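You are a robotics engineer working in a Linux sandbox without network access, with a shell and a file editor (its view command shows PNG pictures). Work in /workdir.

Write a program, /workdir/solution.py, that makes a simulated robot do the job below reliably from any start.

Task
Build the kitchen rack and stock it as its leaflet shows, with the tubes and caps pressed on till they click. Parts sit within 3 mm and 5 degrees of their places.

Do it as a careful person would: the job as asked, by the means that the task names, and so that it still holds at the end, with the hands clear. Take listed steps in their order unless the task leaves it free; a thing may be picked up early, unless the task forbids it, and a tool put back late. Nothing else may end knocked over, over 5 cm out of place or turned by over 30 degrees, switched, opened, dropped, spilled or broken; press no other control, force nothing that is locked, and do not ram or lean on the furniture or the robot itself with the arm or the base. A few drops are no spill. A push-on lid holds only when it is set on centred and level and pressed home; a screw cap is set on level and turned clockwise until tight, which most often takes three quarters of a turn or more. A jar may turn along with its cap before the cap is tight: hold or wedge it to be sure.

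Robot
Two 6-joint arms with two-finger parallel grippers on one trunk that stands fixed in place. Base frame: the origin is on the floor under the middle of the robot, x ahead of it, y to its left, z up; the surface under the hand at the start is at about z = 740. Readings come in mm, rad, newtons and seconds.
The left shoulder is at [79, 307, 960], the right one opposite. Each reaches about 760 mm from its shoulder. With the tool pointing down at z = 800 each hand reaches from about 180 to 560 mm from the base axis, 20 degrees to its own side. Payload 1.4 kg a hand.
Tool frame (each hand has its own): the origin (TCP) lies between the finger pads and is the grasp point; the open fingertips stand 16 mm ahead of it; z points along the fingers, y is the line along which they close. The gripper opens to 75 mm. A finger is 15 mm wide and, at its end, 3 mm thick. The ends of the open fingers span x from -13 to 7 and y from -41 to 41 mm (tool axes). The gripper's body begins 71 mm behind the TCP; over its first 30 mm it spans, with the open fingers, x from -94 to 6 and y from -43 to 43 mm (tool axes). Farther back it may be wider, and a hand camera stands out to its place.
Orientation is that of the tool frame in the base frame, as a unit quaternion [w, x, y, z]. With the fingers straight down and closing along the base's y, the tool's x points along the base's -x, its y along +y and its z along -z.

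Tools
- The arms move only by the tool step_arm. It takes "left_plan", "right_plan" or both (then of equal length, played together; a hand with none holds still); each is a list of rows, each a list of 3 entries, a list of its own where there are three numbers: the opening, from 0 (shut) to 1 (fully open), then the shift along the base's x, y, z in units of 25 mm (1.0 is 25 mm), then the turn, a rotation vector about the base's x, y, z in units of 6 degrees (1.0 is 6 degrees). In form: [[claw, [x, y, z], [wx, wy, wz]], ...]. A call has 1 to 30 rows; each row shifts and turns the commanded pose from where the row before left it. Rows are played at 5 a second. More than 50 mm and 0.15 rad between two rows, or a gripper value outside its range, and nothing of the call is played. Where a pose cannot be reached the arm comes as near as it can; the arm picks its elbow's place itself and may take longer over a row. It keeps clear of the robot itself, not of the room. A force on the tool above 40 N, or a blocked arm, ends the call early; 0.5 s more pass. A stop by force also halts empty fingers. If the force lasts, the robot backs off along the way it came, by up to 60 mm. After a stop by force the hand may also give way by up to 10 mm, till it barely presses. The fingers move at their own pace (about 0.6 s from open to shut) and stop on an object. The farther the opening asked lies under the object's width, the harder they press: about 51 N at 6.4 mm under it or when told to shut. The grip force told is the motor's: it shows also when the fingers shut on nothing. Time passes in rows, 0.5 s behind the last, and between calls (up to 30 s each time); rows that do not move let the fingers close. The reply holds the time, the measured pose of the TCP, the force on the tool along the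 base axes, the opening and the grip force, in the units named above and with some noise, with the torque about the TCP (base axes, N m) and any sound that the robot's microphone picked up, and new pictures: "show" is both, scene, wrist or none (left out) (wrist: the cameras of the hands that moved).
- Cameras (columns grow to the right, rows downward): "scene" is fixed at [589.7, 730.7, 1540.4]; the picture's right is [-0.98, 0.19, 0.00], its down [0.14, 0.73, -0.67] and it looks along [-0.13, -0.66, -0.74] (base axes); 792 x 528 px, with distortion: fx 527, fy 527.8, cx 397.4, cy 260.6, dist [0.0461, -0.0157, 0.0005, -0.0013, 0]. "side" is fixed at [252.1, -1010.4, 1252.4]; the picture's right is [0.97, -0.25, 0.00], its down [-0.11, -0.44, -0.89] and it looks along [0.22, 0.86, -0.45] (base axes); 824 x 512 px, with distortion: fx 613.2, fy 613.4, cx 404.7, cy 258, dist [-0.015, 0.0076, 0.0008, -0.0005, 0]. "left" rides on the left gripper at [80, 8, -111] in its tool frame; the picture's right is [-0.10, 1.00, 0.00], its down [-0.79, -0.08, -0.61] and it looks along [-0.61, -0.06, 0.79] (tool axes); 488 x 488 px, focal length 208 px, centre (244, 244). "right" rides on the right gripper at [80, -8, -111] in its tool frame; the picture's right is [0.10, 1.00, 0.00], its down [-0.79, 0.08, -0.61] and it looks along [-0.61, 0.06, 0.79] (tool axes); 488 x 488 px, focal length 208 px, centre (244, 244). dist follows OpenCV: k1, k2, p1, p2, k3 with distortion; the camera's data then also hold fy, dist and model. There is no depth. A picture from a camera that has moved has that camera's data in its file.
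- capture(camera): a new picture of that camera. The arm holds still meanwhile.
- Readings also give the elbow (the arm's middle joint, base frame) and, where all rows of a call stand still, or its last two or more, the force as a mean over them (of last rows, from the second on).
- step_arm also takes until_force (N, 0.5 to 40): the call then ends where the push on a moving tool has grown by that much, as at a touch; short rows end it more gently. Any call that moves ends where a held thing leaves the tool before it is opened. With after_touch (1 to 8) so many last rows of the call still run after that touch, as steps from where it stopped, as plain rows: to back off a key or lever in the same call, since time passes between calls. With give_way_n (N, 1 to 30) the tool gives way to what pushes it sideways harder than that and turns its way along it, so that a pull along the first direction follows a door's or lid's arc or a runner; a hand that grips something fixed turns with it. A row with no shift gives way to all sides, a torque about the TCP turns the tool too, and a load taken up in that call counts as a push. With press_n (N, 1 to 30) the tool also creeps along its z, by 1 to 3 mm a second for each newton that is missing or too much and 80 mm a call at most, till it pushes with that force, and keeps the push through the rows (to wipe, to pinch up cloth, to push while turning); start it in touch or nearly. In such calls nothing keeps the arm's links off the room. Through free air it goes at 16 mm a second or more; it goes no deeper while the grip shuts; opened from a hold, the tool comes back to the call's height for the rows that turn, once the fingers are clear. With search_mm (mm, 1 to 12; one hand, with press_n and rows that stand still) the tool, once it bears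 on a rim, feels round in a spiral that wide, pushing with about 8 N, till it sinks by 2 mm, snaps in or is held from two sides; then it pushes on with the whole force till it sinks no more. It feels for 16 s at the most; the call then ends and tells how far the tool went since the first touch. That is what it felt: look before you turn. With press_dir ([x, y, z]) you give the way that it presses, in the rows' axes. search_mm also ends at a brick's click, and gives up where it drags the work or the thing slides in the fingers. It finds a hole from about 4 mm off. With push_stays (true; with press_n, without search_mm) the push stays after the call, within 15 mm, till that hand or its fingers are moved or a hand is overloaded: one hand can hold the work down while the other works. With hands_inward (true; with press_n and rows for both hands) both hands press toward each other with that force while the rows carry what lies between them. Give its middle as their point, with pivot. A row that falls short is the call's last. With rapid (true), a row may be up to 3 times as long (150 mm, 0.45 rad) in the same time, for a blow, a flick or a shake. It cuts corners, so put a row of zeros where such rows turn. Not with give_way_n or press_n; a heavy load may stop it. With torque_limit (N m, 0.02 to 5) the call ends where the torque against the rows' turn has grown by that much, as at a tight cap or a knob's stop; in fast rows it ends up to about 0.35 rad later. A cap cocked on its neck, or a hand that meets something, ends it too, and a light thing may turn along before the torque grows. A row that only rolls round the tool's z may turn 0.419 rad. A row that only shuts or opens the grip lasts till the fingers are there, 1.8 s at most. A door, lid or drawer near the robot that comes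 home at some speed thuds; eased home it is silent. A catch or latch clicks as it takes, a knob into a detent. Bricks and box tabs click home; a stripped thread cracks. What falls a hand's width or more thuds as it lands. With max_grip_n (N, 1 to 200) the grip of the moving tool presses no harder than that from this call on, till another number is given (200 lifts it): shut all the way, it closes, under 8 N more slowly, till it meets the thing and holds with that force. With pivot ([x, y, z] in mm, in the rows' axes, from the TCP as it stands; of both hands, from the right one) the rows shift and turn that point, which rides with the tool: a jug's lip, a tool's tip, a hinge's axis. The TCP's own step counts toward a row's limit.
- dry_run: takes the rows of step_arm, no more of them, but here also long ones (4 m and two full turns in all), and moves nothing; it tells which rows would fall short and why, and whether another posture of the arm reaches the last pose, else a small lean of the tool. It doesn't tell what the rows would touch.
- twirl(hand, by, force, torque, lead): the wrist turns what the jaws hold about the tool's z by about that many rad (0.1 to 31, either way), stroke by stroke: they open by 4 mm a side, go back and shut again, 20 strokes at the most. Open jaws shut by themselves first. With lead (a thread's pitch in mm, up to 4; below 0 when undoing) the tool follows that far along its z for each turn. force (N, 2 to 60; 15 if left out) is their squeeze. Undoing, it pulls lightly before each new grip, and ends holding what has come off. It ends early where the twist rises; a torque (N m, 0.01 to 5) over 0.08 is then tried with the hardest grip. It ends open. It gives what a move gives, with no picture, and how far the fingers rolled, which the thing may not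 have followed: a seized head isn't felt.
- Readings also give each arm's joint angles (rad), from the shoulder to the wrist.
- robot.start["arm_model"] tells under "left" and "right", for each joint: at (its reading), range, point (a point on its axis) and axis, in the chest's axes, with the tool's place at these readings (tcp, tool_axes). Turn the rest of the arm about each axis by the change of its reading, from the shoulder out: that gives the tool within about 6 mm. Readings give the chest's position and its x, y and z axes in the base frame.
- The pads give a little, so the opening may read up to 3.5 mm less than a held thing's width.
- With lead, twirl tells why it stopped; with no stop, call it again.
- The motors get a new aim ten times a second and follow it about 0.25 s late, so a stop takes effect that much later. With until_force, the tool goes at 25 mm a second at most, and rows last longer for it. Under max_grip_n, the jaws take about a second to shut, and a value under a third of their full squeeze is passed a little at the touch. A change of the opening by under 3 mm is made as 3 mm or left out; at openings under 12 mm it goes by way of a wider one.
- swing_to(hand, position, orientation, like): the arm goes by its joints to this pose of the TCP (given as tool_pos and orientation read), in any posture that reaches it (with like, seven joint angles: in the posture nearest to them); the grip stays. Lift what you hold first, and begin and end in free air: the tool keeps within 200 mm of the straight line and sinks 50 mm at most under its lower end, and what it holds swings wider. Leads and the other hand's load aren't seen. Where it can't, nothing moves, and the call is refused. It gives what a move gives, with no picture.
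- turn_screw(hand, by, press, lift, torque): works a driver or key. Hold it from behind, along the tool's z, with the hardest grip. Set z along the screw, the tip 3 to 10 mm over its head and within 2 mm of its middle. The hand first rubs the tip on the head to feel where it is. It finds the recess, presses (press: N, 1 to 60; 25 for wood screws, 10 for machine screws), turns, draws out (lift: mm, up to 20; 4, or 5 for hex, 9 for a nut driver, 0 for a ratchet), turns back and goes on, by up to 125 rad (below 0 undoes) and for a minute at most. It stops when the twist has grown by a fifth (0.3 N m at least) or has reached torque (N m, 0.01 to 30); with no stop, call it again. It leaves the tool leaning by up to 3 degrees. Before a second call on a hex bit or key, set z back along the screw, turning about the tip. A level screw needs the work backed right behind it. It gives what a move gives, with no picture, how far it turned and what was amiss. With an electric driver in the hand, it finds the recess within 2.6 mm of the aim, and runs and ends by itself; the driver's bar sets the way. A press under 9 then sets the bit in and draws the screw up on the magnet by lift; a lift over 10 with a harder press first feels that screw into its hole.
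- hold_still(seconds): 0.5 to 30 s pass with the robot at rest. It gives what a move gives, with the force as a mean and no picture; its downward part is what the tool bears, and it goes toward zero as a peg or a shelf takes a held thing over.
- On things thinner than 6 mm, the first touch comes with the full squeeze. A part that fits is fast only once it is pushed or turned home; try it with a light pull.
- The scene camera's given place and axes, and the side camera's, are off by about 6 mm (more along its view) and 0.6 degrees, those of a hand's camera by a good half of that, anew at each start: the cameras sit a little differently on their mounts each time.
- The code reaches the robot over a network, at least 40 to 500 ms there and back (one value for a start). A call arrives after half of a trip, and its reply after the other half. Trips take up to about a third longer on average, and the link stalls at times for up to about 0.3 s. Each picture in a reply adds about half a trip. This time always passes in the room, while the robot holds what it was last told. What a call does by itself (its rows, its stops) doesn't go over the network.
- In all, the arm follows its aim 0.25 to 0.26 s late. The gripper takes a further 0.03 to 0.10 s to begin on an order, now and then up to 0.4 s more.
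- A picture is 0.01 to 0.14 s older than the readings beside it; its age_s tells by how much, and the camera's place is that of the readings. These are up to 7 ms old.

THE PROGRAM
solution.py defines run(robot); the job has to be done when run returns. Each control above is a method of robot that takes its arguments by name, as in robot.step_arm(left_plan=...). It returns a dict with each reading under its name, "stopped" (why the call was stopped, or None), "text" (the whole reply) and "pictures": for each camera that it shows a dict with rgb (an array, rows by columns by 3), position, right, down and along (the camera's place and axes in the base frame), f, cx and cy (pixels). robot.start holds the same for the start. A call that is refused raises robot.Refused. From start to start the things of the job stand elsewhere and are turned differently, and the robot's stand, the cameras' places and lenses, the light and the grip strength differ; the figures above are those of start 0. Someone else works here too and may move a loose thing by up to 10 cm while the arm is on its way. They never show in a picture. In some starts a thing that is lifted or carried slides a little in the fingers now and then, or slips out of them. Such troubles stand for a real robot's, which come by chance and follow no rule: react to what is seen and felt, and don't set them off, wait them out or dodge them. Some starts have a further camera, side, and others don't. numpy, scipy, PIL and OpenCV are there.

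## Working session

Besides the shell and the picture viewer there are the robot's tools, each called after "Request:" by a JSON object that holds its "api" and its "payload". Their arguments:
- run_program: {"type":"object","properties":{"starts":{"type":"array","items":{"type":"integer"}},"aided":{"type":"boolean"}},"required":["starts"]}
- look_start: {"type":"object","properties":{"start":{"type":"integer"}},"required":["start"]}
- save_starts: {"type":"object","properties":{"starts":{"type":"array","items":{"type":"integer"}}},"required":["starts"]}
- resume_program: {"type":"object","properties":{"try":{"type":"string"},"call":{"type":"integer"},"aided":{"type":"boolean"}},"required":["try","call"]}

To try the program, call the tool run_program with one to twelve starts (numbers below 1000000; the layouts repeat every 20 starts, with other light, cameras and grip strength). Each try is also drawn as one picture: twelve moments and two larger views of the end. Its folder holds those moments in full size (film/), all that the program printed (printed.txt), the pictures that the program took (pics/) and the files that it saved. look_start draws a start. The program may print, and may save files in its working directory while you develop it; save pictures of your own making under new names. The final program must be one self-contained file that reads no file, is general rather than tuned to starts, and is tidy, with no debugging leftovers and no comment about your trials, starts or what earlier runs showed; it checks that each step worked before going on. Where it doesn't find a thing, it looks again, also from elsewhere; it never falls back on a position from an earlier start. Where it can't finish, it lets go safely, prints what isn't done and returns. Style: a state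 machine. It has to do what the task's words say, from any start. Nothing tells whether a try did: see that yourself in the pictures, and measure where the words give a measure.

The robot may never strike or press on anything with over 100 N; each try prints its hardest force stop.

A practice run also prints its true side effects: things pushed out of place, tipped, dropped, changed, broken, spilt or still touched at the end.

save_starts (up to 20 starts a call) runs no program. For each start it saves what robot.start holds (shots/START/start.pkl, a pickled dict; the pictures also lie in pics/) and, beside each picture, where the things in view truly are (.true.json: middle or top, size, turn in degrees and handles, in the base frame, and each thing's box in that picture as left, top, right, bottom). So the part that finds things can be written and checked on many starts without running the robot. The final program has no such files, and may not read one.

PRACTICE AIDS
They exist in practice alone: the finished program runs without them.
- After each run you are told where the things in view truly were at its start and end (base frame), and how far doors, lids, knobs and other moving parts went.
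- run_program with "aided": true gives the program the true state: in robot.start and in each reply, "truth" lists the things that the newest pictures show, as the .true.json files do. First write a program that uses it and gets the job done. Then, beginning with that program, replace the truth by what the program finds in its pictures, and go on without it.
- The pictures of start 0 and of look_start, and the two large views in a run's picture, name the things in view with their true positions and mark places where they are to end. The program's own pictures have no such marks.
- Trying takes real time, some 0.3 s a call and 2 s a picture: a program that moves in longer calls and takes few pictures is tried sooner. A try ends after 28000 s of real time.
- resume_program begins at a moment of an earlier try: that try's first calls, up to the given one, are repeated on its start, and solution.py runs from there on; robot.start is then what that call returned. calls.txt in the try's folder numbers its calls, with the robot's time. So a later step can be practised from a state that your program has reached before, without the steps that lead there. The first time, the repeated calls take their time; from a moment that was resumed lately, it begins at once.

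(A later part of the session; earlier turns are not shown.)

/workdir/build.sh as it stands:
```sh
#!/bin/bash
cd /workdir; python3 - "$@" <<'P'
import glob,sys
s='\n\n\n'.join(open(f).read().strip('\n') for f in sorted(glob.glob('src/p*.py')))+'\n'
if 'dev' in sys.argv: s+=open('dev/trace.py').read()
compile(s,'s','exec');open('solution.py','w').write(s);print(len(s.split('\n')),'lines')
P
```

Request:
{"api": "run_program", "payload": {"starts": [180,181,182,183,184,185,186,187,188,189], "aided": true}}

```text
start 180: the program ran to its end; ended at 1279 s after 766 calls; force stops 0; side effects: none; picture: runs/055_start180/film.png
truly, at the start (base frame, mm): rack base middle [535.0, -65.0, 757.0], turned -98.0 degrees; rack shelf middle [652.0, 285.0, 762.0], turned -95.0 degrees; rack shelf middle [721.0, -418.0, 762.0], turned -113.0 degrees; food bag box middle [495.0, 255.0, 765.0], turned -75.0 degrees; glove box middle [453.0, -313.0, 758.0], turned -97.0 degrees; baking paper box middle [689.0, -55.0, 760.0], turned -92.0 degrees; long tube middle [674.0, 107.0, 751.0], turned 58.0 degrees; short tube middle [282.0, -424.0, 751.0], turned -72.0 degrees; corner cap middle [301.0, -134.0, 750.0], turned 18.0 degrees; long tube middle [335.0, 169.0, 751.0], turned -106.0 degrees; short tube middle [545.0, -366.0, 751.0], turned -137.0 degrees; corner cap middle [499.0, 111.0, 750.0], turned 19.0 degrees; long tube middle [362.0, 61.0, 751.0], turned -7.0 degrees; short tube middle [358.0, -499.0, 751.0], turned -4.0 degrees; corner cap middle [407.0, -58.0, 750.0], turned -57.0 degrees; long tube middle [306.0, 377.0, 751.0], turned 164.0 degrees
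truly, at the end (base frame, mm): rack base middle [341.0, 137.0, 757.0], turned -90.0 degrees; rack shelf middle [341.0, 137.0, 856.0], turned -90.0 degrees; rack shelf middle [341.0, 136.0, 934.0], turned -90.0 degrees; food bag box middle [341.0, 136.0, 772.0], turned -90.0 degrees; glove box middle [341.0, 137.0, 868.0], turned -90.0 degrees; baking paper box middle [341.0, 135.0, 948.0], turned -89.0 degrees; long tube middle [286.0, 41.0, 804.0], turned 52.0 degrees; short tube middle [396.0, 233.0, 894.0], turned -77.0 degrees; corner cap middle [398.0, 41.0, 953.0], turned 21.0 degrees; long tube middle [397.0, 233.0, 804.0], turned -125.0 degrees; short tube middle [286.0, 40.0, 894.0], turned -53.0 degrees; corner cap middle [396.0, 233.0, 953.0], turned 71.0 degrees; long tube middle [398.0, 41.0, 804.0], turned -25.0 degrees; short tube middle [284.0, 232.0, 894.0], turned -65.0 degrees; corner cap middle [286.0, 40.0, 953.0], turned -108.0 degrees; long tube middle [285.0, 233.0, 804.0], turned 103.0 degrees
take: things have moved around the long tube
The rack is built and stocked.
END t 1278.7 calls 766 cpu 115

start 181: the program ran to its end; ended at 1263 s after 711 calls; force stops 0; side effects: none; picture: runs/055_start181/film.png
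truly, at the start (base frame, mm): rack base middle [551.0, 110.0, 757.0], turned -90.0 degrees; rack shelf middle [657.0, 457.0, 762.0], turned -88.0 degrees; rack shelf middle [675.0, -260.0, 762.0], turned 120.0 degrees; food bag box middle [485.0, 389.0, 765.0], turned -86.0 degrees; glove box middle [477.0, -179.0, 758.0], turned 110.0 degrees; baking paper box middle [696.0, 157.0, 760.0], turned -88.0 degrees; long tube middle [536.0, 551.0, 751.0], turned -161.0 degrees; short tube middle [488.0, 260.0, 751.0], turned 12.0 degrees; corner cap middle [395.0, 420.0, 750.0], turned -44.0 degrees; long tube middle [341.0, 151.0, 751.0], turned 105.0 degrees; short tube middle [318.0, -1.0, 751.0], turned -122.0 degrees; corner cap middle [399.0, 294.0, 750.0], turned -87.0 degrees; long tube middle [295.0, 276.0, 751.0], turned -98.0 degrees; short tube middle [348.0, -152.0, 751.0], turned -55.0 degrees; corner cap middle [385.0, -39.0, 750.0], turned 73.0 degrees; long tube middle [372.0, 534.0, 751.0], turned 33.0 degrees
truly, at the end (base frame, mm): rack base middle [376.0, 84.0, 757.0], turned 177.0 degrees; rack shelf middle [376.0, 85.0, 856.0], turned 177.0 degrees; rack shelf middle [376.0, 85.0, 934.0], turned 177.0 degrees; food bag box middle [378.0, 84.0, 772.0], turned 177.0 degrees; glove box middle [375.0, 85.0, 868.0], turned -3.0 degrees; baking paper box middle [376.0, 84.0, 948.0], turned -3.0 degrees; long tube middle [283.0, 145.0, 804.0], turned 114.0 degrees; short tube middle [474.0, 136.0, 894.0], turned 98.0 degrees; corner cap middle [277.0, 34.0, 953.0], turned -146.0 degrees; long tube middle [469.0, 23.0, 804.0], turned 84.0 degrees; short tube middle [469.0, 24.0, 894.0], turned -126.0 degrees; corner cap middle [283.0, 145.0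, 953.0], turned -64.0 degrees; long tube middle [277.0, 33.0, 804.0], turned 82.0 degrees; short tube middle [277.0, 34.0, 894.0], turned -52.0 degrees; corner cap middle [469.0, 24.0, 953.0], turned -16.0 degrees; long tube middle [475.0, 135.0, 804.0], turned 82.0 degrees
release: the yellow box is off its place
The rack is built and stocked.
END t 1263.3 calls 711 cpu 117

start 182: the program ran to its end; ended at 2143 s after 979 calls; force stops 0; side effects: none; picture: runs/055_start182/film.png
truly, at the start (base frame, mm): rack base middle [558.0, 62.0, 757.0], turned -89.0 degrees; rack shelf middle [772.0, 413.0, 762.0], turned 20.0 degrees; rack shelf middle [773.0, -294.0, 762.0], turned -2.0 degrees; food bag box middle [541.0, 390.0, 765.0], turned -85.0 degrees; glove box middle [519.0, -259.0, 758.0], turned 125.0 degrees; baking paper box middle [693.0, 71.0, 760.0], turned -93.0 degrees; long tube middle [350.0, 304.0, 751.0], turned -127.0 degrees; short tube middle [244.0, -227.0, 751.0], turned 93.0 degrees; corner cap middle [332.0, 151.0, 750.0], turned 39.0 degrees; long tube middle [477.0, 227.0, 751.0], turned -91.0 degrees; short tube middle [428.0, 21.0, 751.0], turned -126.0 degrees; corner cap middle [692.0, 195.0, 750.0], turned -102.0 degrees; long tube middle [320.0, 427.0, 751.0], turned -99.0 degrees; short tube middle [430.0, -83.0, 751.0], turned 60.0 degrees; corner cap middle [649.0, -118.0, 750.0], turned -152.0 degrees; long tube middle [619.0, 235.0, 751.0], turned 53.0 degrees
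truly, at the end (base frame, mm): rack base middle [355.0, 42.0, 757.0], turned 0.0 degrees; rack shelf middle [355.0, 43.0, 856.0], turned 0.0 degrees; rack shelf middle [355.0, 43.0, 934.0], turned 0.0 degrees; food bag box middle [356.0, 43.0, 772.0], turned 180.0 degrees; glove box middle [355.0, 43.0, 868.0], turned -179.0 degrees; baking paper box middle [356.0, 43.0, 948.0], turned 180.0 degrees; long tube middle [451.0, -14.0, 804.0], turned -141.0 degrees; short tube middle [451.0, 99.0, 894.0], turned 167.0 degrees; corner cap middle [259.0, 99.0, 953.0], turned 13.0 degrees; long tube middle [259.0, -14.0, 804.0], turned -78.0 degrees; short tube middle [259.0, 99.0, 894.0], turned -93.0 degrees; corner cap middle [451.0, 99.0, 953.0], turned -74.0 degrees; long tube middle [259.0, 98.0, 804.0], turned 74.0 degrees; short tube middle [259.0, -13.0, 894.0], turned -57.0 degrees; corner cap middle [259.0, -13.0, 953.0], turned -46.0 degrees; long tube middle [451.0, 98.0, 804.0], turned -125.0 degrees
tow: things have moved around the yellow box
bring: the long tube slipped out
bring: the cap slipped out
release: the yellow box is off its place
The rack is built and stocked.
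END t 2143.1 calls 979 cpu 187

start 183: the program ran to its end; ended at 1478 s after 874 calls; force stops 0; side effects: none; picture: runs/055_start183/film.png
truly, at the start (base frame, mm): rack base middle [614.0, 82.0, 757.0], turned 87.0 degrees; rack shelf middle [702.0, 365.0, 762.0], turned -95.0 degrees; rack shelf middle [563.0, -223.0, 762.0], turned -84.0 degrees; food bag box middle [563.0, 321.0, 765.0], turned -90.0 degrees; glove box middle [365.0, -400.0, 758.0], turned -8.0 degrees; baking paper box middle [760.0, -30.0, 760.0], turned -89.0 degrees; long tube middle [423.0, 149.0, 751.0], turned -110.0 degrees; short tube middle [366.0, 28.0, 751.0], turned 64.0 degrees; corner cap middle [327.0, 316.0, 750.0], turned -122.0 degrees; long tube middle [458.0, 371.0, 751.0], turned 97.0 degrees; short tube middle [461.0, 5.0, 751.0], turned -119.0 degrees; corner cap middle [463.0, 223.0, 750.0], turned 162.0 degrees; long tube middle [576.0, 493.0, 751.0], turned 175.0 degrees; short tube middle [497.0, -81.0, 751.0], turned 25.0 degrees; corner cap middle [491.0, 281.0, 750.0], turned 120.0 degrees; long tube middle [406.0, 286.0, 751.0], turned -100.0 degrees
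truly, at the end (base frame, mm): rack base middle [343.0, -136.0, 757.0], turned 90.0 degrees; rack shelf middle [343.0, -135.0, 856.0], turned -90.0 degrees; rack shelf middle [344.0, -135.0, 934.0], turned -90.0 degrees; food bag box middle [343.0, -135.0, 772.0], turned 90.0 degrees; glove box middle [344.0, -135.0, 868.0], turned 90.0 degrees; baking paper box middle [345.0, -135.0, 948.0], turned 89.0 degrees; long tube middle [400.0, -40.0, 804.0], turned 66.0 degrees; short tube middle [288.0, -39.0, 894.0], turned 65.0 degrees; corner cap middle [288.0, -39.0, 953.0], turned 90.0 degrees; long tube middle [399.0, -232.0, 804.0], turned 79.0 degrees; short tube middle [399.0, -231.0, 894.0], turned -128.0 degrees; corner cap middle [400.0, -40.0, 953.0], turned 88.0 degrees; long tube middle [287.0, -231.0, 804.0], turned 27.0 degrees; short tube middle [400.0, -39.0, 894.0], turned 81.0 degrees; corner cap middle [287.0, -231.0, 953.0], turned 106.0 degrees; long tube middle [288.0, -39.0, 804.0], turned 65.0 degrees
take: things have moved around the short tube
tow: things have moved around the yellow box
take: the long tube has slid to the fingertips
The rack is built and stocked.
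END t 1477.5 calls 874 cpu 133

start 184: the program ran to its end; ended at 1308 s after 749 calls; force stops 0; side effects: none; picture: runs/055_start184/film.png
truly, at the start (base frame, mm): rack base middle [551.0, -40.0, 757.0], turned -90.0 degrees; rack shelf middle [666.0, 254.0, 762.0], turned -92.0 degrees; rack shelf middle [649.0, -392.0, 762.0], turned -82.0 degrees; food bag box middle [504.0, 200.0, 765.0], turned -93.0 degrees; glove box middle [378.0, -494.0, 758.0], turned 50.0 degrees; baking paper box middle [686.0, -150.0, 760.0], turned -92.0 degrees; long tube middle [406.0, 94.0, 751.0], turned -34.0 degrees; short tube middle [424.0, -115.0, 751.0], turned -3.0 degrees; corner cap middle [429.0, 198.0, 750.0], turned 6.0 degrees; long tube middle [497.0, 379.0, 751.0], turned -158.0 degrees; short tube middle [390.0, -19.0, 751.0], turned 83.0 degrees; corner cap middle [325.0, -134.0, 750.0], turned 114.0 degrees; long tube middle [320.0, 273.0, 751.0], turned 159.0 degrees; short tube middle [524.0, -284.0, 751.0], turned 0.0 degrees; corner cap middle [411.0, -298.0, 750.0], turned -142.0 degrees; long tube middle [362.0, 141.0, 751.0], turned -12.0 degrees
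truly, at the end (base frame, mm): rack base middle [373.0, -71.0, 757.0], turned 179.0 degrees; rack shelf middle [373.0, -71.0, 856.0], turned 179.0 degrees; rack shelf middle [373.0, -71.0, 934.0], turned -1.0 degrees; food bag box middle [374.0, -70.0, 772.0], turned 179.0 degrees; glove box middle [373.0, -72.0, 868.0], turned -1.0 degrees; baking paper box middle [373.0, -71.0, 948.0], turned 179.0 degrees; long tube middle [470.0, -17.0, 804.0], turned 144.0 degrees; short tube middle [276.0, -125.0, 894.0], turned -67.0 degrees; corner cap middle [276.0, -125.0, 953.0], turned 47.0 degrees; long tube middle [276.0, -125.0, 804.0], turned 34.0 degrees; short tube middle [468.0, -129.0, 894.0], turned -98.0 degrees; corner cap middle [468.0, -129.0, 953.0], turned 106.0 degrees; long tube middle [278.0, -13.0, 804.0], turned 59.0 degrees; short tube middle [278.0, -13.0, 894.0], turned -72.0 degrees; corner cap middle [278.0, -13.0, 953.0], turned -38.0 degrees; long tube middle [468.0, -129.0, 804.0], turned 131.0 degrees
take: the short tube can't be made out
The rack is built and stocked.
END t 1307.5 calls 749 cpu 118

start 185: the program ran to its end; ended at 1507 s after 792 calls; force stops 0; side effects: none; picture: runs/055_start185/film.png
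truly, at the start (base frame, mm): rack base middle [542.0, 154.0, 757.0], turned -84.0 degrees; rack shelf middle [619.0, 462.0, 762.0], turned -73.0 degrees; rack shelf middle [745.0, -270.0, 762.0], turned -89.0 degrees; food bag box middle [361.0, 519.0, 765.0], turned -73.0 degrees; glove box middle [516.0, -83.0, 758.0], turned -99.0 degrees; baking paper box middle [701.0, 143.0, 760.0], turned -89.0 degrees; long tube middle [332.0, 13.0, 751.0], turned 65.0 degrees; short tube middle [356.0, -60.0, 751.0], turned -61.0 degrees; corner cap middle [692.0, -17.0, 750.0], turned 124.0 degrees; long tube middle [410.0, 362.0, 751.0], turned -103.0 degrees; short tube middle [432.0, -43.0, 751.0], turned -37.0 degrees; corner cap middle [286.0, 336.0, 750.0], turned -170.0 degrees; long tube middle [280.0, 190.0, 751.0], turned -67.0 degrees; short tube middle [377.0, -156.0, 751.0], turned 134.0 degrees; corner cap middle [383.0, 116.0, 750.0], turned 142.0 degrees; long tube middle [388.0, 222.0, 751.0], turned -31.0 degrees
truly, at the end (base frame, mm): rack base middle [344.0, -99.0, 757.0], turned -90.0 degrees; rack shelf middle [344.0, -99.0, 856.0], turned -90.0 degrees; rack shelf middle [344.0, -99.0, 934.0], turned -90.0 degrees; food bag box middle [343.0, -99.0, 772.0], turned 90.0 degrees; glove box middle [345.0, -98.0, 868.0], turned -89.0 degrees; baking paper box middle [343.0, -98.0, 948.0], turned -90.0 degrees; long tube middle [400.0, -195.0, 804.0], turned -105.0 degrees; short tube middle [288.0, -3.0, 894.0], turned -63.0 degrees; corner cap middle [288.0, -195.0, 953.0], turned 10.0 degrees; long tube middle [288.0, -195.0, 804.0], turned 52.0 degrees; short tube middle [400.0, -195.0, 894.0], turned -89.0 degrees; corner cap middle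 [288.0, -3.0, 953.0], turned 12.0 degrees; long tube middle [287.0, -3.0, 804.0], turned 79.0 degrees; short tube middle [400.0, -3.0, 894.0], turned -52.0 degrees; corner cap middle [400.0, -195.0, 953.0], turned 104.0 degrees; long tube middle [399.0, -3.0, 804.0], turned 52.0 degrees
take: the orange shelf slipped out
The rack is built and stocked.
END t 1506.7 calls 792 cpu 125

start 186: the program ran to its end; ended at 1569 s after 794 calls; force stops 0; side effects: none; picture: runs/055_start186/film.png
truly, at the start (base frame, mm): rack base middle [551.0, 110.0, 757.0], turned -90.0 degrees; rack shelf middle [668.0, 392.0, 762.0], turned -90.0 degrees; rack shelf middle [753.0, -274.0, 762.0], turned 99.0 degrees; food bag box middle [518.0, 430.0, 765.0], turned 73.0 degrees; glove box middle [360.0, 80.0, 758.0], turned 43.0 degrees; baking paper box middle [693.0, 70.0, 760.0], turned -92.0 degrees; long tube middle [407.0, 347.0, 751.0], turned -60.0 degrees; short tube middle [599.0, -39.0, 751.0], turned -75.0 degrees; corner cap middle [406.0, 267.0, 750.0], turned -132.0 degrees; long tube middle [559.0, 602.0, 751.0], turned -77.0 degrees; short tube middle [624.0, -105.0, 751.0], turned 57.0 degrees; corner cap middle [379.0, -89.0, 750.0], turned 151.0 degrees; long tube middle [409.0, 454.0, 751.0], turned -129.0 degrees; short tube middle [448.0, -141.0, 751.0], turned -149.0 degrees; corner cap middle [383.0, -203.0, 750.0], turned 126.0 degrees; long tube middle [483.0, 277.0, 751.0], turned -89.0 degrees
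truly, at the end (base frame, mm): rack base middle [374.0, 94.0, 757.0], turned 0.0 degrees; rack shelf middle [375.0, 94.0, 856.0], turned -180.0 degrees; rack shelf middle [374.0, 94.0, 934.0], turned -180.0 degrees; food bag box middle [375.0, 95.0, 772.0], turned 0.0 degrees; glove box middle [375.0, 95.0, 868.0], turned 0.0 degrees; baking paper box middle [375.0, 94.0, 948.0], turned 180.0 degrees; long tube middle [278.0, 150.0, 804.0], turned 96.0 degrees; short tube middle [279.0, 38.0, 894.0], turned -70.0 degrees; corner cap middle [470.0, 151.0, 953.0], turned -172.0 degrees; long tube middle [278.0, 38.0, 804.0], turned 37.0 degrees; short tube middle [471.0, 150.0, 894.0], turned -149.0 degrees; corner cap middle [278.0, 150.0, 953.0], turned -141.0 degrees; long tube middle [470.0, 38.0, 804.0], turned -142.0 degrees; short tube middle [471.0, 38.0, 894.0], turned -71.0 degrees; corner cap middle [278.0, 38.0, 953.0], turned 114.0 degrees; long tube middle [470.0, 150.0, 804.0], turned -133.0 degrees
The rack is built and stocked.
END t 1569.0 calls 794 cpu 125

start 187: the program ran to its end; ended at 1417 s after 768 calls; force stops 0; side effects: none; picture: runs/055_start187/film.png
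truly, at the start (base frame, mm): rack base middle [569.0, 89.0, 757.0], turned -90.0 degrees; rack shelf middle [616.0, 491.0, 762.0], turned 157.0 degrees; rack shelf middle [678.0, -292.0, 762.0], turned 68.0 degrees; food bag box middle [296.0, 281.0, 765.0], turned 84.0 degrees; glove box middle [521.0, -165.0, 758.0], turned -90.0 degrees; baking paper box middle [707.0, 175.0, 760.0], turned -92.0 degrees; long tube middle [318.0, 85.0, 751.0], turned 112.0 degrees; short tube middle [438.0, -75.0, 751.0], turned 82.0 degrees; corner cap middle [651.0, 326.0, 750.0], turned -55.0 degrees; long tube middle [406.0, 229.0, 751.0], turned -142.0 degrees; short tube middle [337.0, 16.0, 751.0], turned -89.0 degrees; corner cap middle [356.0, -151.0, 750.0], turned 68.0 degrees; long tube middle [549.0, 318.0, 751.0], turned -9.0 degrees; short tube middle [258.0, -137.0, 751.0], turned -118.0 degrees; corner cap middle [373.0, -313.0, 750.0], turned -147.0 degrees; long tube middle [365.0, 538.0, 751.0], turned 86.0 degrees
truly, at the end (base frame, mm): rack base middle [369.0, 85.0, 757.0], turned 0.0 degrees; rack shelf middle [369.0, 85.0, 856.0], turned 0.0 degrees; rack shelf middle [369.0, 85.0, 934.0], turned -180.0 degrees; food bag box middle [369.0, 85.0, 772.0], turned -180.0 degrees; glove box middle [370.0, 84.0, 868.0], turned -180.0 degrees; baking paper box middle [369.0, 85.0, 948.0], turned 0.0 degrees; long tube middle [273.0, 28.0, 804.0], turned -59.0 degrees; short tube middle [465.0, 29.0, 894.0], turned -144.0 degrees; corner cap middle [465.0, 142.0, 953.0], turned -105.0 degrees; long tube middle [273.0, 140.0, 804.0], turned 50.0 degrees; short tube middle [465.0, 141.0, 894.0], turned 70.0 degrees; corner cap middle [465.0, 30.0, 953.0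], turned 118.0 degrees; long tube middle [465.0, 141.0, 804.0], turned 83.0 degrees; short tube middle [273.0, 29.0, 894.0], turned -60.0 degrees; corner cap middle [273.0, 29.0, 953.0], turned -34.0 degrees; long tube middle [465.0, 29.0, 804.0], turned -142.0 degrees
fit: the pink box does not go home
The rack is built and stocked.
END t 1416.5 calls 768 cpu 114

start 188: the program ran to its end; ended at 1335 s after 747 calls; force stops 0; side effects: none; picture: runs/055_start188/film.png
truly, at the start (base frame, mm): rack base middle [522.0, 2.0, 757.0], turned -88.0 degrees; rack shelf middle [767.0, 319.0, 762.0], turned 0.0 degrees; rack shelf middle [682.0, -367.0, 762.0], turned 91.0 degrees; food bag box middle [460.0, 177.0, 765.0], turned 176.0 degrees; glove box middle [490.0, -200.0, 758.0], turned -24.0 degrees; baking paper box middle [668.0, 132.0, 760.0], turned 75.0 degrees; long tube middle [619.0, 382.0, 751.0], turned 138.0 degrees; short tube middle [304.0, 136.0, 751.0], turned -109.0 degrees; corner cap middle [445.0, 380.0, 750.0], turned 59.0 degrees; long tube middle [491.0, 314.0, 751.0], turned -120.0 degrees; short tube middle [366.0, -97.0, 751.0], turned -76.0 degrees; corner cap middle [359.0, 61.0, 750.0], turned 94.0 degrees; long tube middle [516.0, 466.0, 751.0], turned 30.0 degrees; short tube middle [412.0, -304.0, 751.0], turned -58.0 degrees; corner cap middle [563.0, 243.0, 750.0], turned 119.0 degrees; long tube middle [278.0, 225.0, 751.0], turned 121.0 degrees
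truly, at the end (base frame, mm): rack base middle [369.0, 23.0, 757.0], turned 179.0 degrees; rack shelf middle [370.0, 23.0, 856.0], turned -1.0 degrees; rack shelf middle [369.0, 24.0, 934.0], turned 179.0 degrees; food bag box middle [371.0, 24.0, 772.0], turned 179.0 degrees; glove box middle [370.0, 24.0, 868.0], turned -1.0 degrees; baking paper box middle [369.0, 24.0, 948.0], turned -1.0 degrees; long tube middle [273.0, -32.0, 804.0], turned 55.0 degrees; short tube middle [466.0, 78.0, 894.0], turned 174.0 degrees; corner cap middle [274.0, 81.0, 953.0], turned -39.0 degrees; long tube middle [274.0, 80.0, 804.0], turned 84.0 degrees; short tube middle [465.0, -34.0, 894.0], turned -86.0 degrees; corner cap middle [464.0, -34.0, 953.0], turned 128.0 degrees; long tube middle [466.0, 78.0, 804.0], turned -135.0 degrees; short tube middle [273.0, -31.0, 894.0], turned -74.0 degrees; corner cap middle [466.0, 78.0, 953.0], turned 31.0 degrees; long tube middle [465.0, -34.0, 804.0], turned 71.0 degrees
bring: the orange shelf slipped out
The rack is built and stocked.
END t 1335.0 calls 747 cpu 115

start 189: the program ran to its end; ended at 1514 s after 804 calls; force stops 0; side effects: none; picture: runs/055_start189/film.png
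truly, at the start (base frame, mm): rack base middle [551.0, 110.0, 757.0], turned -90.0 degrees; rack shelf middle [688.0, 509.0, 762.0], turned -10.0 degrees; rack shelf middle [662.0, -160.0, 762.0], turned -87.0 degrees; food bag box middle [487.0, 489.0, 765.0], turned -85.0 degrees; glove box middle [333.0, 38.0, 758.0], turned -2.0 degrees; baking paper box middle [689.0, 132.0, 760.0], turned 100.0 degrees; long tube middle [244.0, 342.0, 751.0], turned -140.0 degrees; short tube middle [446.0, -218.0, 751.0], turned -107.0 degrees; corner cap middle [620.0, 373.0, 750.0], turned -171.0 degrees; long tube middle [379.0, 355.0, 751.0], turned 177.0 degrees; short tube middle [344.0, 190.0, 751.0], turned 92.0 degrees; corner cap middle [523.0, -81.0, 750.0], turned -121.0 degrees; long tube middle [226.0, 402.0, 751.0], turned 57.0 degrees; short tube middle [422.0, -298.0, 751.0], turned 43.0 degrees; corner cap middle [303.0, -40.0, 750.0], turned -55.0 degrees; long tube middle [259.0, 140.0, 751.0], turned -141.0 degrees
truly, at the end (base frame, mm): rack base middle [393.0, 108.0, 757.0], turned 90.0 degrees; rack shelf middle [393.0, 108.0, 856.0], turned -90.0 degrees; rack shelf middle [392.0, 108.0, 934.0], turned -90.0 degrees; food bag box middle [394.0, 108.0, 772.0], turned 90.0 degrees; glove box middle [393.0, 108.0, 868.0], turned 90.0 degrees; baking paper box middle [393.0, 109.0, 948.0], turned 90.0 degrees; long tube middle [337.0, 12.0, 804.0], turned 81.0 degrees; short tube middle [337.0, 12.0, 894.0], turned -54.0 degrees; corner cap middle [336.0, 12.0, 953.0], turned -174.0 degrees; long tube middle [449.0, 12.0, 804.0], turned 67.0 degrees; short tube middle [449.0, 204.0, 894.0], turned 107.0 degrees; corner cap middle [448.0, 12.0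, 953.0], turned -86.0 degrees; long tube middle [337.0, 204.0, 804.0], turned 75.0 degrees; short tube middle [449.0, 12.0, 894.0], turned -77.0 degrees; corner cap middle [337.0, 204.0, 953.0], turned -126.0 degrees; long tube middle [449.0, 204.0, 804.0], turned 103.0 degrees
take: the base can't be made out
release: the beige shelf is off its place
The rack is built and stocked.
END t 1513.9 calls 804 cpu 116
```

```bash
cd /workdir; (cd dev; python3 unused.py); ./build.sh; cp solution.py dev/solution_clean_056.py; python3 -m pyflakes solution.py 2>&1 | head; grep -nE '\b(open\(|pickle|truth|debug|TODO|trial|earlier|start[0-9s])' solution.py | cut -c1-170; sed -n 1,40p solution.py; df -h . | tail -1
```

```text
unused: []
undefined: set()
longest [142, 143, 144, 146, 148]
2676 lines
python3.13: No module named pyflakes
"""Builds the kitchen rack and stocks it as its leaflet shows.

The arms are soft and their readings are off, so every step is guided by the hand
cameras: known outlines are fitted to the pictures, and one Kalman filter keeps the
errors of both arms and the places of all parts. Units are mm, rad and newtons.
"""
import collections
import contextlib
import functools
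import itertools

import cv2
import numpy as np
from scipy.ndimage import distance_transform_edt, map_coordinates
from scipy.sparse.csgraph import dijkstra
from scipy.spatial import ConvexHull, cKDTree
from scipy.spatial.transform import Rotation

# ---------------------------------------------------------------- geometry

X, Y, Z = np.eye(3)
DEG = np.pi / 180
TABLE_Z = 740.0


def norm(v):
    return np.linalg.norm(v, axis=-1)


def unit(v):
    return v / (norm(v)[..., None] + 1e-12)


def frame(R=np.eye(3), p=(0, 0, 0)):
    """Pose matrices from rotations and places; both may be stacks."""
    R, p = np.asarray(R, float), np.asarray(p, float)
    T = np.zeros(np.broadcast_shapes(R.shape[:-2], p.shape[:-1]) + (4, 4))
    T[..., :3, :3], T[..., :3, 3], T[..., 3, 3] = R, p, 1
    return T

/dev/vda        252G   41G   41G  51% /
```

```bash
cd /workdir; cat src/p6z_scout.py
```

```text
# ---------------------------------------------------------------- keeping track of the parts

STOCK = {"base": 1, "orange shelf": 1, "pink box": 1, "blue box": 1, "yellow box": 1, "beige shelf": 1,
         "cap": 4, "long tube": 4, "short tube": 4}
UNKNOWN = (300, 60)
OVERVIEWS = [(300, 380, 20, 10), (480, 380, 25, 22), (500, 230, -20, 25), (320, 180, -15, 8)]
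CAP_OVER = shift(z=CAP_HEIGHT) @ spin(0, np.pi)


class Part(Thing):
    """A part of the job. Its evidence tells that a tube is a long one, or that a cap's mouth is where it is taken to be."""

    def __init__(self, belief, kind, pose, doubt, evidence):
        super().__init__(belief, kind, SHAPES[kind], pose, doubt)
        self.sightings, self.evidence = 1, evidence

    @property
    def sure(self):
        return self.sightings >= 2 and (abs(self.evidence) > 1.1 or not self.shape.small)

    @property
    def middle(self):
        return apply(self.pose, self.shape.middle[None])[0]

    @property
    def upright(self):
        return bool(abs(self.pose[2, 2]) > 0.7)

    @property
    def raised(self):
        """Whether it lies on something other than the table."""
        rest = min(ways_to_lie(self.kind), key=lambda way: abs(way[2, 2] - self.upright))
        return bool(self.middle[2] > apply(rest, self.shape.middle[None])[0, 2] + 3.5)


class Scout(Cell):
    """Finds the parts on the table, and finds them again when they have moved or fallen."""

    def __init__(self, robot):
        super().__init__(robot)
        self.bare, self.lost, self.losses = np.zeros(TABLE_GRID.shape[:2]), {}, 0
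        self.probe = Thing(self.belief, "probe", None, frame(), np.ones(6))
        for arm in self.arms:
            self.measure(self.picture(robot.start, arm.camera), arm.fingers)

    @property
    def loose(self):
        return [p for p in self.parts if p.parent is None]

    @property
    def rack(self):
        return next(p for p in self.parts if p.kind == "base")

    @property
    def hands(self):
        return [arm.fingers for arm in self.arms]

    def lacking(self):
        return [kind for kind, n in STOCK.items() if sum(p.kind == kind and p.sure for p in self.parts) < n]

    def lose(self, part):
        """Notes where a part was last known; till it has been sought, the arms keep well above that place."""
        self.parts.remove(part)
        self.losses += 1
        terrain = Terrain(self.solids(), part.shape, part.middle)
        top = terrain.height(terrain.place + around(24) * np.arange(0, 100, 8)[:, None, None]).max()
        self.lost.setdefault(part.kind, terrain.place + Z * top)
        if part.parent is not None:
            self.unsafe.append((slab(130, 130, 55), frame(p=terrain.place + Z * top)))
            part.local, part.parent = part.pose, None

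    def colours(self, picture, kind, but=None):
        """Other things are left out of the rating, unless they lie behind the part."""
        def behind(thing):
            eye, target = apply(inverse(thing.pose), np.array([picture.camera.place, but.middle]))
            return norm(target - eye) < thing.shape.depth(eye, unit(target - eye)[None])[0] < np.inf

        others = [p for p in self.parts if p is not but and not (but and but.raised and behind(p))]
        return Colours(picture, kind, picture.covered(others + self.hands))

    def review(self, picture, part):
        """Checks a loose part against a picture: True if it is seen, False if it is gone, None if that can't be told."""
        if norm(part.place - picture.camera.place) > 650 or (part.kind == "base" and self.carried_by(part)):
            return None
        fit = self.fit(picture, part, [Slip(lying_doubt(part.kind, part.pose, 10, 8, *(4, 4) * part.raised), 0.12)])
        if fit.count == 0:
            return None
        verdict = self.colours(picture, part.kind, part).judge(picture.camera.pose @ fit.pose)
        mirrors = part.shape.shiny and part.raised
        if fit.good and (mirrors or verdict.filled > (0.45, 0.2, 0.08)[part.sure + int(fit.quality > 0.65)]):
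            fit.accept()
            part.sightings = min(part.sightings + (verdict.in_view > 0.5), 3)
            if part.shape.small and verdict.in_view > 0.75 and abs(part.evidence) < 2.5:
                (self.weigh_mouth if part.kind == "cap" else self.weigh_length)(picture, part)
            return True
        if verdict.in_view < 0.7 or (part.sure and fit.quality > (0.35 if verdict.filled > 0.2 else 0.55)):
            return None
        part.sightings = min(part.sightings - 1, 1)
        if part.sightings <= 0 or verdict.filled < 0.2:
            self.lose(part)
        return False

    def weigh_length(self, picture, tube):
        """Adds what the colours and the edges at a tube's ends tell of its length."""
        vote, poses = self.colours(picture, tube.kind, tube).tube_lengths(tube.pose)
        vote = 0.6 * (vote - 0.15)
        for sign, (kind, pose) in zip((1, -1), poses.items()):
            fit = Fit(picture, self.probe_at(kind, pose, lying_doubt(kind, pose, 3, 3)), self.screens(tube))
            for end in (1, -1) if fit.count else ():
                weight = fit.outline.weight * (end * fit.outline.points[:, 2] > SHAPES[kind].high[2] - 0.01)
                vote += sign * 1.3 * weight @ (fit.met - 0.4) / max(weight.sum(), 2)
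        tube.evidence += np.clip(vote, -1, 1)
        kind = "long tube" if tube.evidence > 0 else "short tube"
        if kind != tube.kind:
            tube.kind, tube.shape = kind, SHAPES[kind]
            tube.put(poses[kind], lying_doubt(kind, poses[kind], *UNKNOWN))
            self.first_fit(picture, tube).accept()

    def weigh_mouth(self, picture, cap):
        """Adds what a cap's nearer end tells of the way round that it lies: its mouth is dark within."""
        pose = inverse(picture.camera.pose) @ cap.pose
        facing = unit(inverse(pose)[:3, 3] - cap.shape.middle)[2]
        if abs(facing) > 0.45:
            end = Z * CAP_HEIGHT * (facing > 0)
            inner, outer = (picture.lookup(picture.light, apply(pose, end + around(12) * r)).mean() for r in (4, 10))
            cap.evidence += np.sign(facing) * np.clip((inner / outer - 0.87) / 0.1, -1, 1)
        if cap.evidence < 0:
            cap.local, cap.evidence = cap.local @ CAP_OVER, -cap.evidence
            self.belief.replace(cap.at, self.belief.columns(cap.at, adjoint(inverse(CAP_OVER))))

    def probe_at(self, kind, pose, doubt):
        self.probe.shape = SHAPES[kind]
        self.probe.put(pose, doubt)
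        return self.probe

    def first_fit(self, picture, thing):
        return Fit(picture, thing, self.screens(thing), roughly_there=True)

    def take_up(self, picture, kind, pose, doubt, evidence):
        part = Part(self.belief, kind, pose, doubt, evidence)
        for pressed_on in self.parts:
            if isinstance(pressed_on.parent, Part) and pressed_on.parent.kind == kind:
                pressed_on.parent = part
        self.parts.append(part)
        self.first_fit(picture, part).accept()
        return part

    def discover(self, picture, kind, rest, odd):
        """Takes up the parts of a kind that lie in this way on the table and are not yet known."""
        colours, small = self.colours(picture, kind), SHAPES[kind].small
        for pose in guesses(colours, rest, 12 if small else 3):
            if Space(self.solids()).gaps(apply(pose, colours.shape.middle[None]), 0)[0] < 6:
                continue
            if family(kind) == "tube":
                vote, poses = colours.tube_lengths(pose)
                kind = "long tube" if vote > 0 else "short tube"
                pose = poses[kind]
            doubt = lying_doubt(kind, pose, *UNKNOWN)
            fit = self.first_fit(picture, self.probe_at(kind, pose, doubt))
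            verdict = self.colours(picture, kind).judge(picture.camera.pose @ fit.pose)
            if small:
                stands_out = verdict.worst_border > 0.35 or (kind != "cap" and fit.quality > 0.75 and verdict.worst_border > 0.08)
                found = fit.quality > (0.72 if kind == "cap" else 0.5) and verdict.filled > 0.55 and stands_out
            else:
                found = fit.quality > 0.68 and verdict.worst_filled > 0.5 and verdict.spill < (0.8 if odd else 0.4)
            if found and verdict.in_view > (0.75 if small else 0.55):
                part = self.take_up(picture, kind, pose, doubt, 2.5 * (kind == "cap" and not odd))
                if family(kind) == "tube":
                    self.weigh_length(picture, part)
                if not small:
                    break

    def discover_fallen(self, picture, kind, place):
        """Takes up a part that fell near a place, however it lies or leans on what is there."""
        shape, known, found = SHAPES[kind], Space(self.solids()), []
        terrain = Terrain(self.solids(), shape, place)
        covered = picture.covered([p for p in self.parts if p.kind == "cap"] + self.hands)
        if shape.shiny:
            rater = Contours(picture, kind, covered | self.known_edges(picture))
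        else:
            rater = Colours(picture, kind, covered, anywhere=True)
        for rest, lean in itertools.product(ways_to_lie(kind), (0, 12)):
            for pose in guesses(rater, rest, 10, terrain, lean * DEG) if not (lean and shape.small and rest[2, 2] > 0.5) else ():
                doubt = lying_doubt(kind, pose, *UNKNOWN, 2 + lean, 0.5 + lean)
                for _ in range(2):
                    start, fit = pose, self.first_fit(picture, self.probe_at(kind, pose, doubt))
                    pose = picture.camera.pose @ fit.pose
                sunk, gap = (terrain.lower(pose) - pose)[2, 3], clearance(known, shape, pose)
                if fit.count > shape.radius / 4 + 12 and sunk > -12 and -7 < gap < (5 if lean else np.inf):
                    found.append((fit.quality - lean / 200, rater.rate(pose[None])[0], start, doubt))
        for quality, rating, pose, doubt in sorted(found, key=lambda each: -each[0] - each[1]):
            if quality > least_quality(kind) + 0.15 and rating > 0.25:
                return self.take_up(picture, kind, pose, doubt, {"long tube": 3, "short tube": -3}.get(kind, 0))

    def known_edges(self, picture):
        """The pixels at which the known parts have their edges."""
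        mask, to_camera = np.zeros(picture.light.shape, np.uint8), inverse(picture.camera.pose)
        for part in self.parts:
            pose = to_camera @ part.pose
            outline = Outline(picture, part.shape, pose, [(shape, to_camera @ at) for shape, at in self.screens(part)])
            along = outline.normal[:, ::-1] * (1, -1) * outline.half[:, None] * 1.3
            cv2.polylines(mask, np.int32(np.stack([outline.pixels(pose) + s * along for s in (1, -1)], 1) + 0.5), False, 1, 4)
        return mask > 0

    def best_matches(self, picture):
        """The loose parts that together fit a picture best; one false first match would mislead a camera that is in doubt."""
        def chain(parts):
            score, matched = 0, []
            with self.belief.on_trial():
                for part in parts:
                    fit = self.fit(picture, part)
                    if fit.good and fit.quality > 0.6:
                        fit.accept()
                        score += (fit.quality - 0.4) * fit.count ** 0.5 - 0.05 * fit.surprise ** 2
                        matched.append(part)
            return score, matched

        counts = {p: self.fit(picture, p).count for p in self.loose if norm(p.place - picture.camera.place) < 650}
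        near = sorted((p for p in counts if counts[p] > 0), key=lambda p: -counts[p])
        best = (0, [])
        for first in near[:8]:
            if len(best[1]) < max(3, 0.7 * len(near)):
                best = max(best, chain([first] + [p for p in near if p is not first]), key=lambda each: each[0])
        return best[1]

    def scan(self, picture, odd=False, first=()):
        """Takes in all that a picture shows of the table; odd also looks for parts that have fallen."""
        for part in dict.fromkeys([*first, *sorted(self.loose, key=lambda p: (not p.sure, -p.shape.radius))]):
            self.review(picture, part)
        picture.silhouettes.clear()
        for kind, place in self.lost.items():
            if odd and sum(p.kind == kind for p in self.parts) < STOCK[kind]:
                self.discover_fallen(picture, kind, place)
        for kind in dict.fromkeys(k.replace("long", "short") for k in self.lacking()):
            for rest in ways_to_lie(kind)[:None if odd else 1]:
                self.discover(picture, kind, rest, odd)
        local = apply(inverse(picture.camera.pose), TABLE_GRID)
        clear = picture.wood * ~picture.covered(self.hands)
        self.bare = np.maximum(self.bare, picture.lookup(clear, local) * (norm(local) < 800))

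    def inspect(self, target, distance, odd=False, toward=None):
        """Scans a picture of a place, taken along the given way or from a side that is chosen by chance."""
        toward = aimed(self.rng.uniform(0, 2 * np.pi), 20 * DEG)[:3, 2] if toward is None else toward
        arms = sorted(self.arms, key=lambda arm: -arm.side * (target[1] + self.rng.normal() * 50))
        for farther, arm in itertools.product((0, 110, 220), arms):
            with contextlib.suppress(Trouble):
                return self.scan(self.view(arm, target, distance + farther, toward), odd)

    def examine(self, part):
        """Takes a closer look at a part; a cap that lies on its side is seen from one of its ends."""
        if part.kind == "cap" and not part.upright:
            self.inspect(part.middle, 250, toward=part.pose[:3, 2] * self.rng.choice((-1, 1)) - Z)
        else:
            self.inspect(part.middle, 290)

    def overview(self, first):
        """Scans the whole table from above, from one arm's end to the other's; False if the pictures disagree."""
        self.play(first, hold=1)
        for arm, views in (first, OVERVIEWS), (self.other(first), OVERVIEWS[::-1]):
            for x, y, azimuth, tilt in views:
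                with contextlib.suppress(Trouble):
                    self.park(self.other(arm))
                    self.travel(arm, shift(x, y * arm.side, 1005) @ aimed(azimuth * arm.side * DEG, tilt * DEG))
                    picture = self.look(arm)
                    self.measure(picture, arm.fingers)
                    self.scan(picture, first=self.best_matches(picture))
        if self.losses > 3 or sum(p.sure for p in self.parts) < 14:
            return False
        self.survey()
        return self.losses <= 6

    def survey(self):
        """Looks again, and from elsewhere, until every part is known for sure."""
        places = [np.array([x, y, TABLE_Z]) for y in (420, 150, -420, -150) for x in (360, 620)]
        asked = collections.Counter()
        for _ in range(32):
            lacking = [family(kind) for kind in self.lacking()]
            if not lacking:
                break
            for kind in "long tube", "short tube":
                tubes = [p for p in self.loose if p.kind == kind and p.sure]
                if sum(p.kind == kind and p.sure for p in self.parts) > STOCK[kind] and "tube" in lacking:
                    min(tubes, key=lambda p: abs(p.evidence)).evidence *= 0.1
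            unsure = [p for p in self.loose if not p.sure and family(p.kind) in lacking]
            lost = [kind for kind in self.lost if family(kind) in lacking and asked[kind] < 5 + asked["table"] // 2]
            if unsure and asked[unsure[0]] >= 5:
                self.parts.remove(unsure[0])
            elif unsure:
                asked[unsure[0]] += 1
                self.examine(unsure[0])
            elif lost:
                aside = self.rng.normal(size=3) * (20, 20, 0) * min(asked[lost[0]], 3)
                asked[lost[0]] += 1
                self.inspect(self.lost[lost[0]] + aside, 280 if SHAPES[lost[0]].small else 330, odd=True)
            else:
                asked["table"] += 1
                self.inspect(places[asked["table"] % len(places)] + self.rng.normal(size=3) * (40, 60, 0), 330, odd=True)
        self.lost, self.unsafe = {kind: place for kind, place in self.lost.items() if kind in self.lacking()}, []
        for part in self.loose:
            if not part.sure and part.kind not in self.lacking():
                self.parts.remove(part)

    def relocate(self, picture, thing, whole, poses, doubt):
        """Tries poses of a whole for the one at which a thing on it best fits a picture; False if none does."""
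        def fit_at(pose):
            whole.put(pose, doubt)
            return Fit(picture, thing, self.screens(thing))

        fit = fit_at(poses[np.argmax([(fit.quality - 0.4) * fit.count for fit in map(fit_at, poses)])])
        found = fit.count > thing.shape.radius / 3 and fit.quality > least_quality(thing.kind) + 0.15
        if found:
            fit.accept()
        else:
            whole.put(poses[0], doubt)
        return found

    def find_rack(self):
        """Seeks the rack around where it stood, by the edges of its top tray; a bare base is checked like any loose part."""
        trays = [p for p in self.parts if family(p.kind) == "shelf" and p.parent is not None]
        if any(p.parent is not None for p in self.parts):
            tray, offsets = max([self.rack, *trays], key=lambda p: p.place[2]), itertools.product(range(-120, 121, 30), repeat=2)
            poses = [moved(self.rack.local, (*offset, 0)) for offset in sorted(offsets, key=np.linalg.norm)]
            for arm in sorted(self.arms, key=lambda arm: -arm.side * tray.place[1]):
                with contextlib.suppress(Trouble):
                    if self.relocate(self.view(arm, tray.middle, 300, -Z), tray, self.rack, poses, spread(12, 0.2, 0.05, 10)):
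                        break
        elif "base" not in self.lacking():
            self.rack.sightings = 1
        self.bumped = False

    def map_table(self):
        """Works out how far each place is from where the table has not been seen, and from where something may stand."""
        covered = Space(self.solids()).gaps(TABLE_GRID + 14 * Z, 0) < 12
        self.bare = np.maximum(self.bare, covered)
        doubtful = cv2.morphologyEx(cv2.medianBlur(np.uint8(self.bare < 0.6), 5), cv2.MORPH_OPEN, np.ones((7, 7), np.uint8)) > 0
        self.to_edge = distance_transform_edt(~doubtful) * GRID_STEP
        far = doubtful & ((TABLE_GRID[..., 0] > 600) | (np.abs(TABLE_GRID[..., 1]) > 680))
        self.to_unseen = (distance_transform_edt(~far) - distance_transform_edt(far)) * GRID_STEP + 20
```

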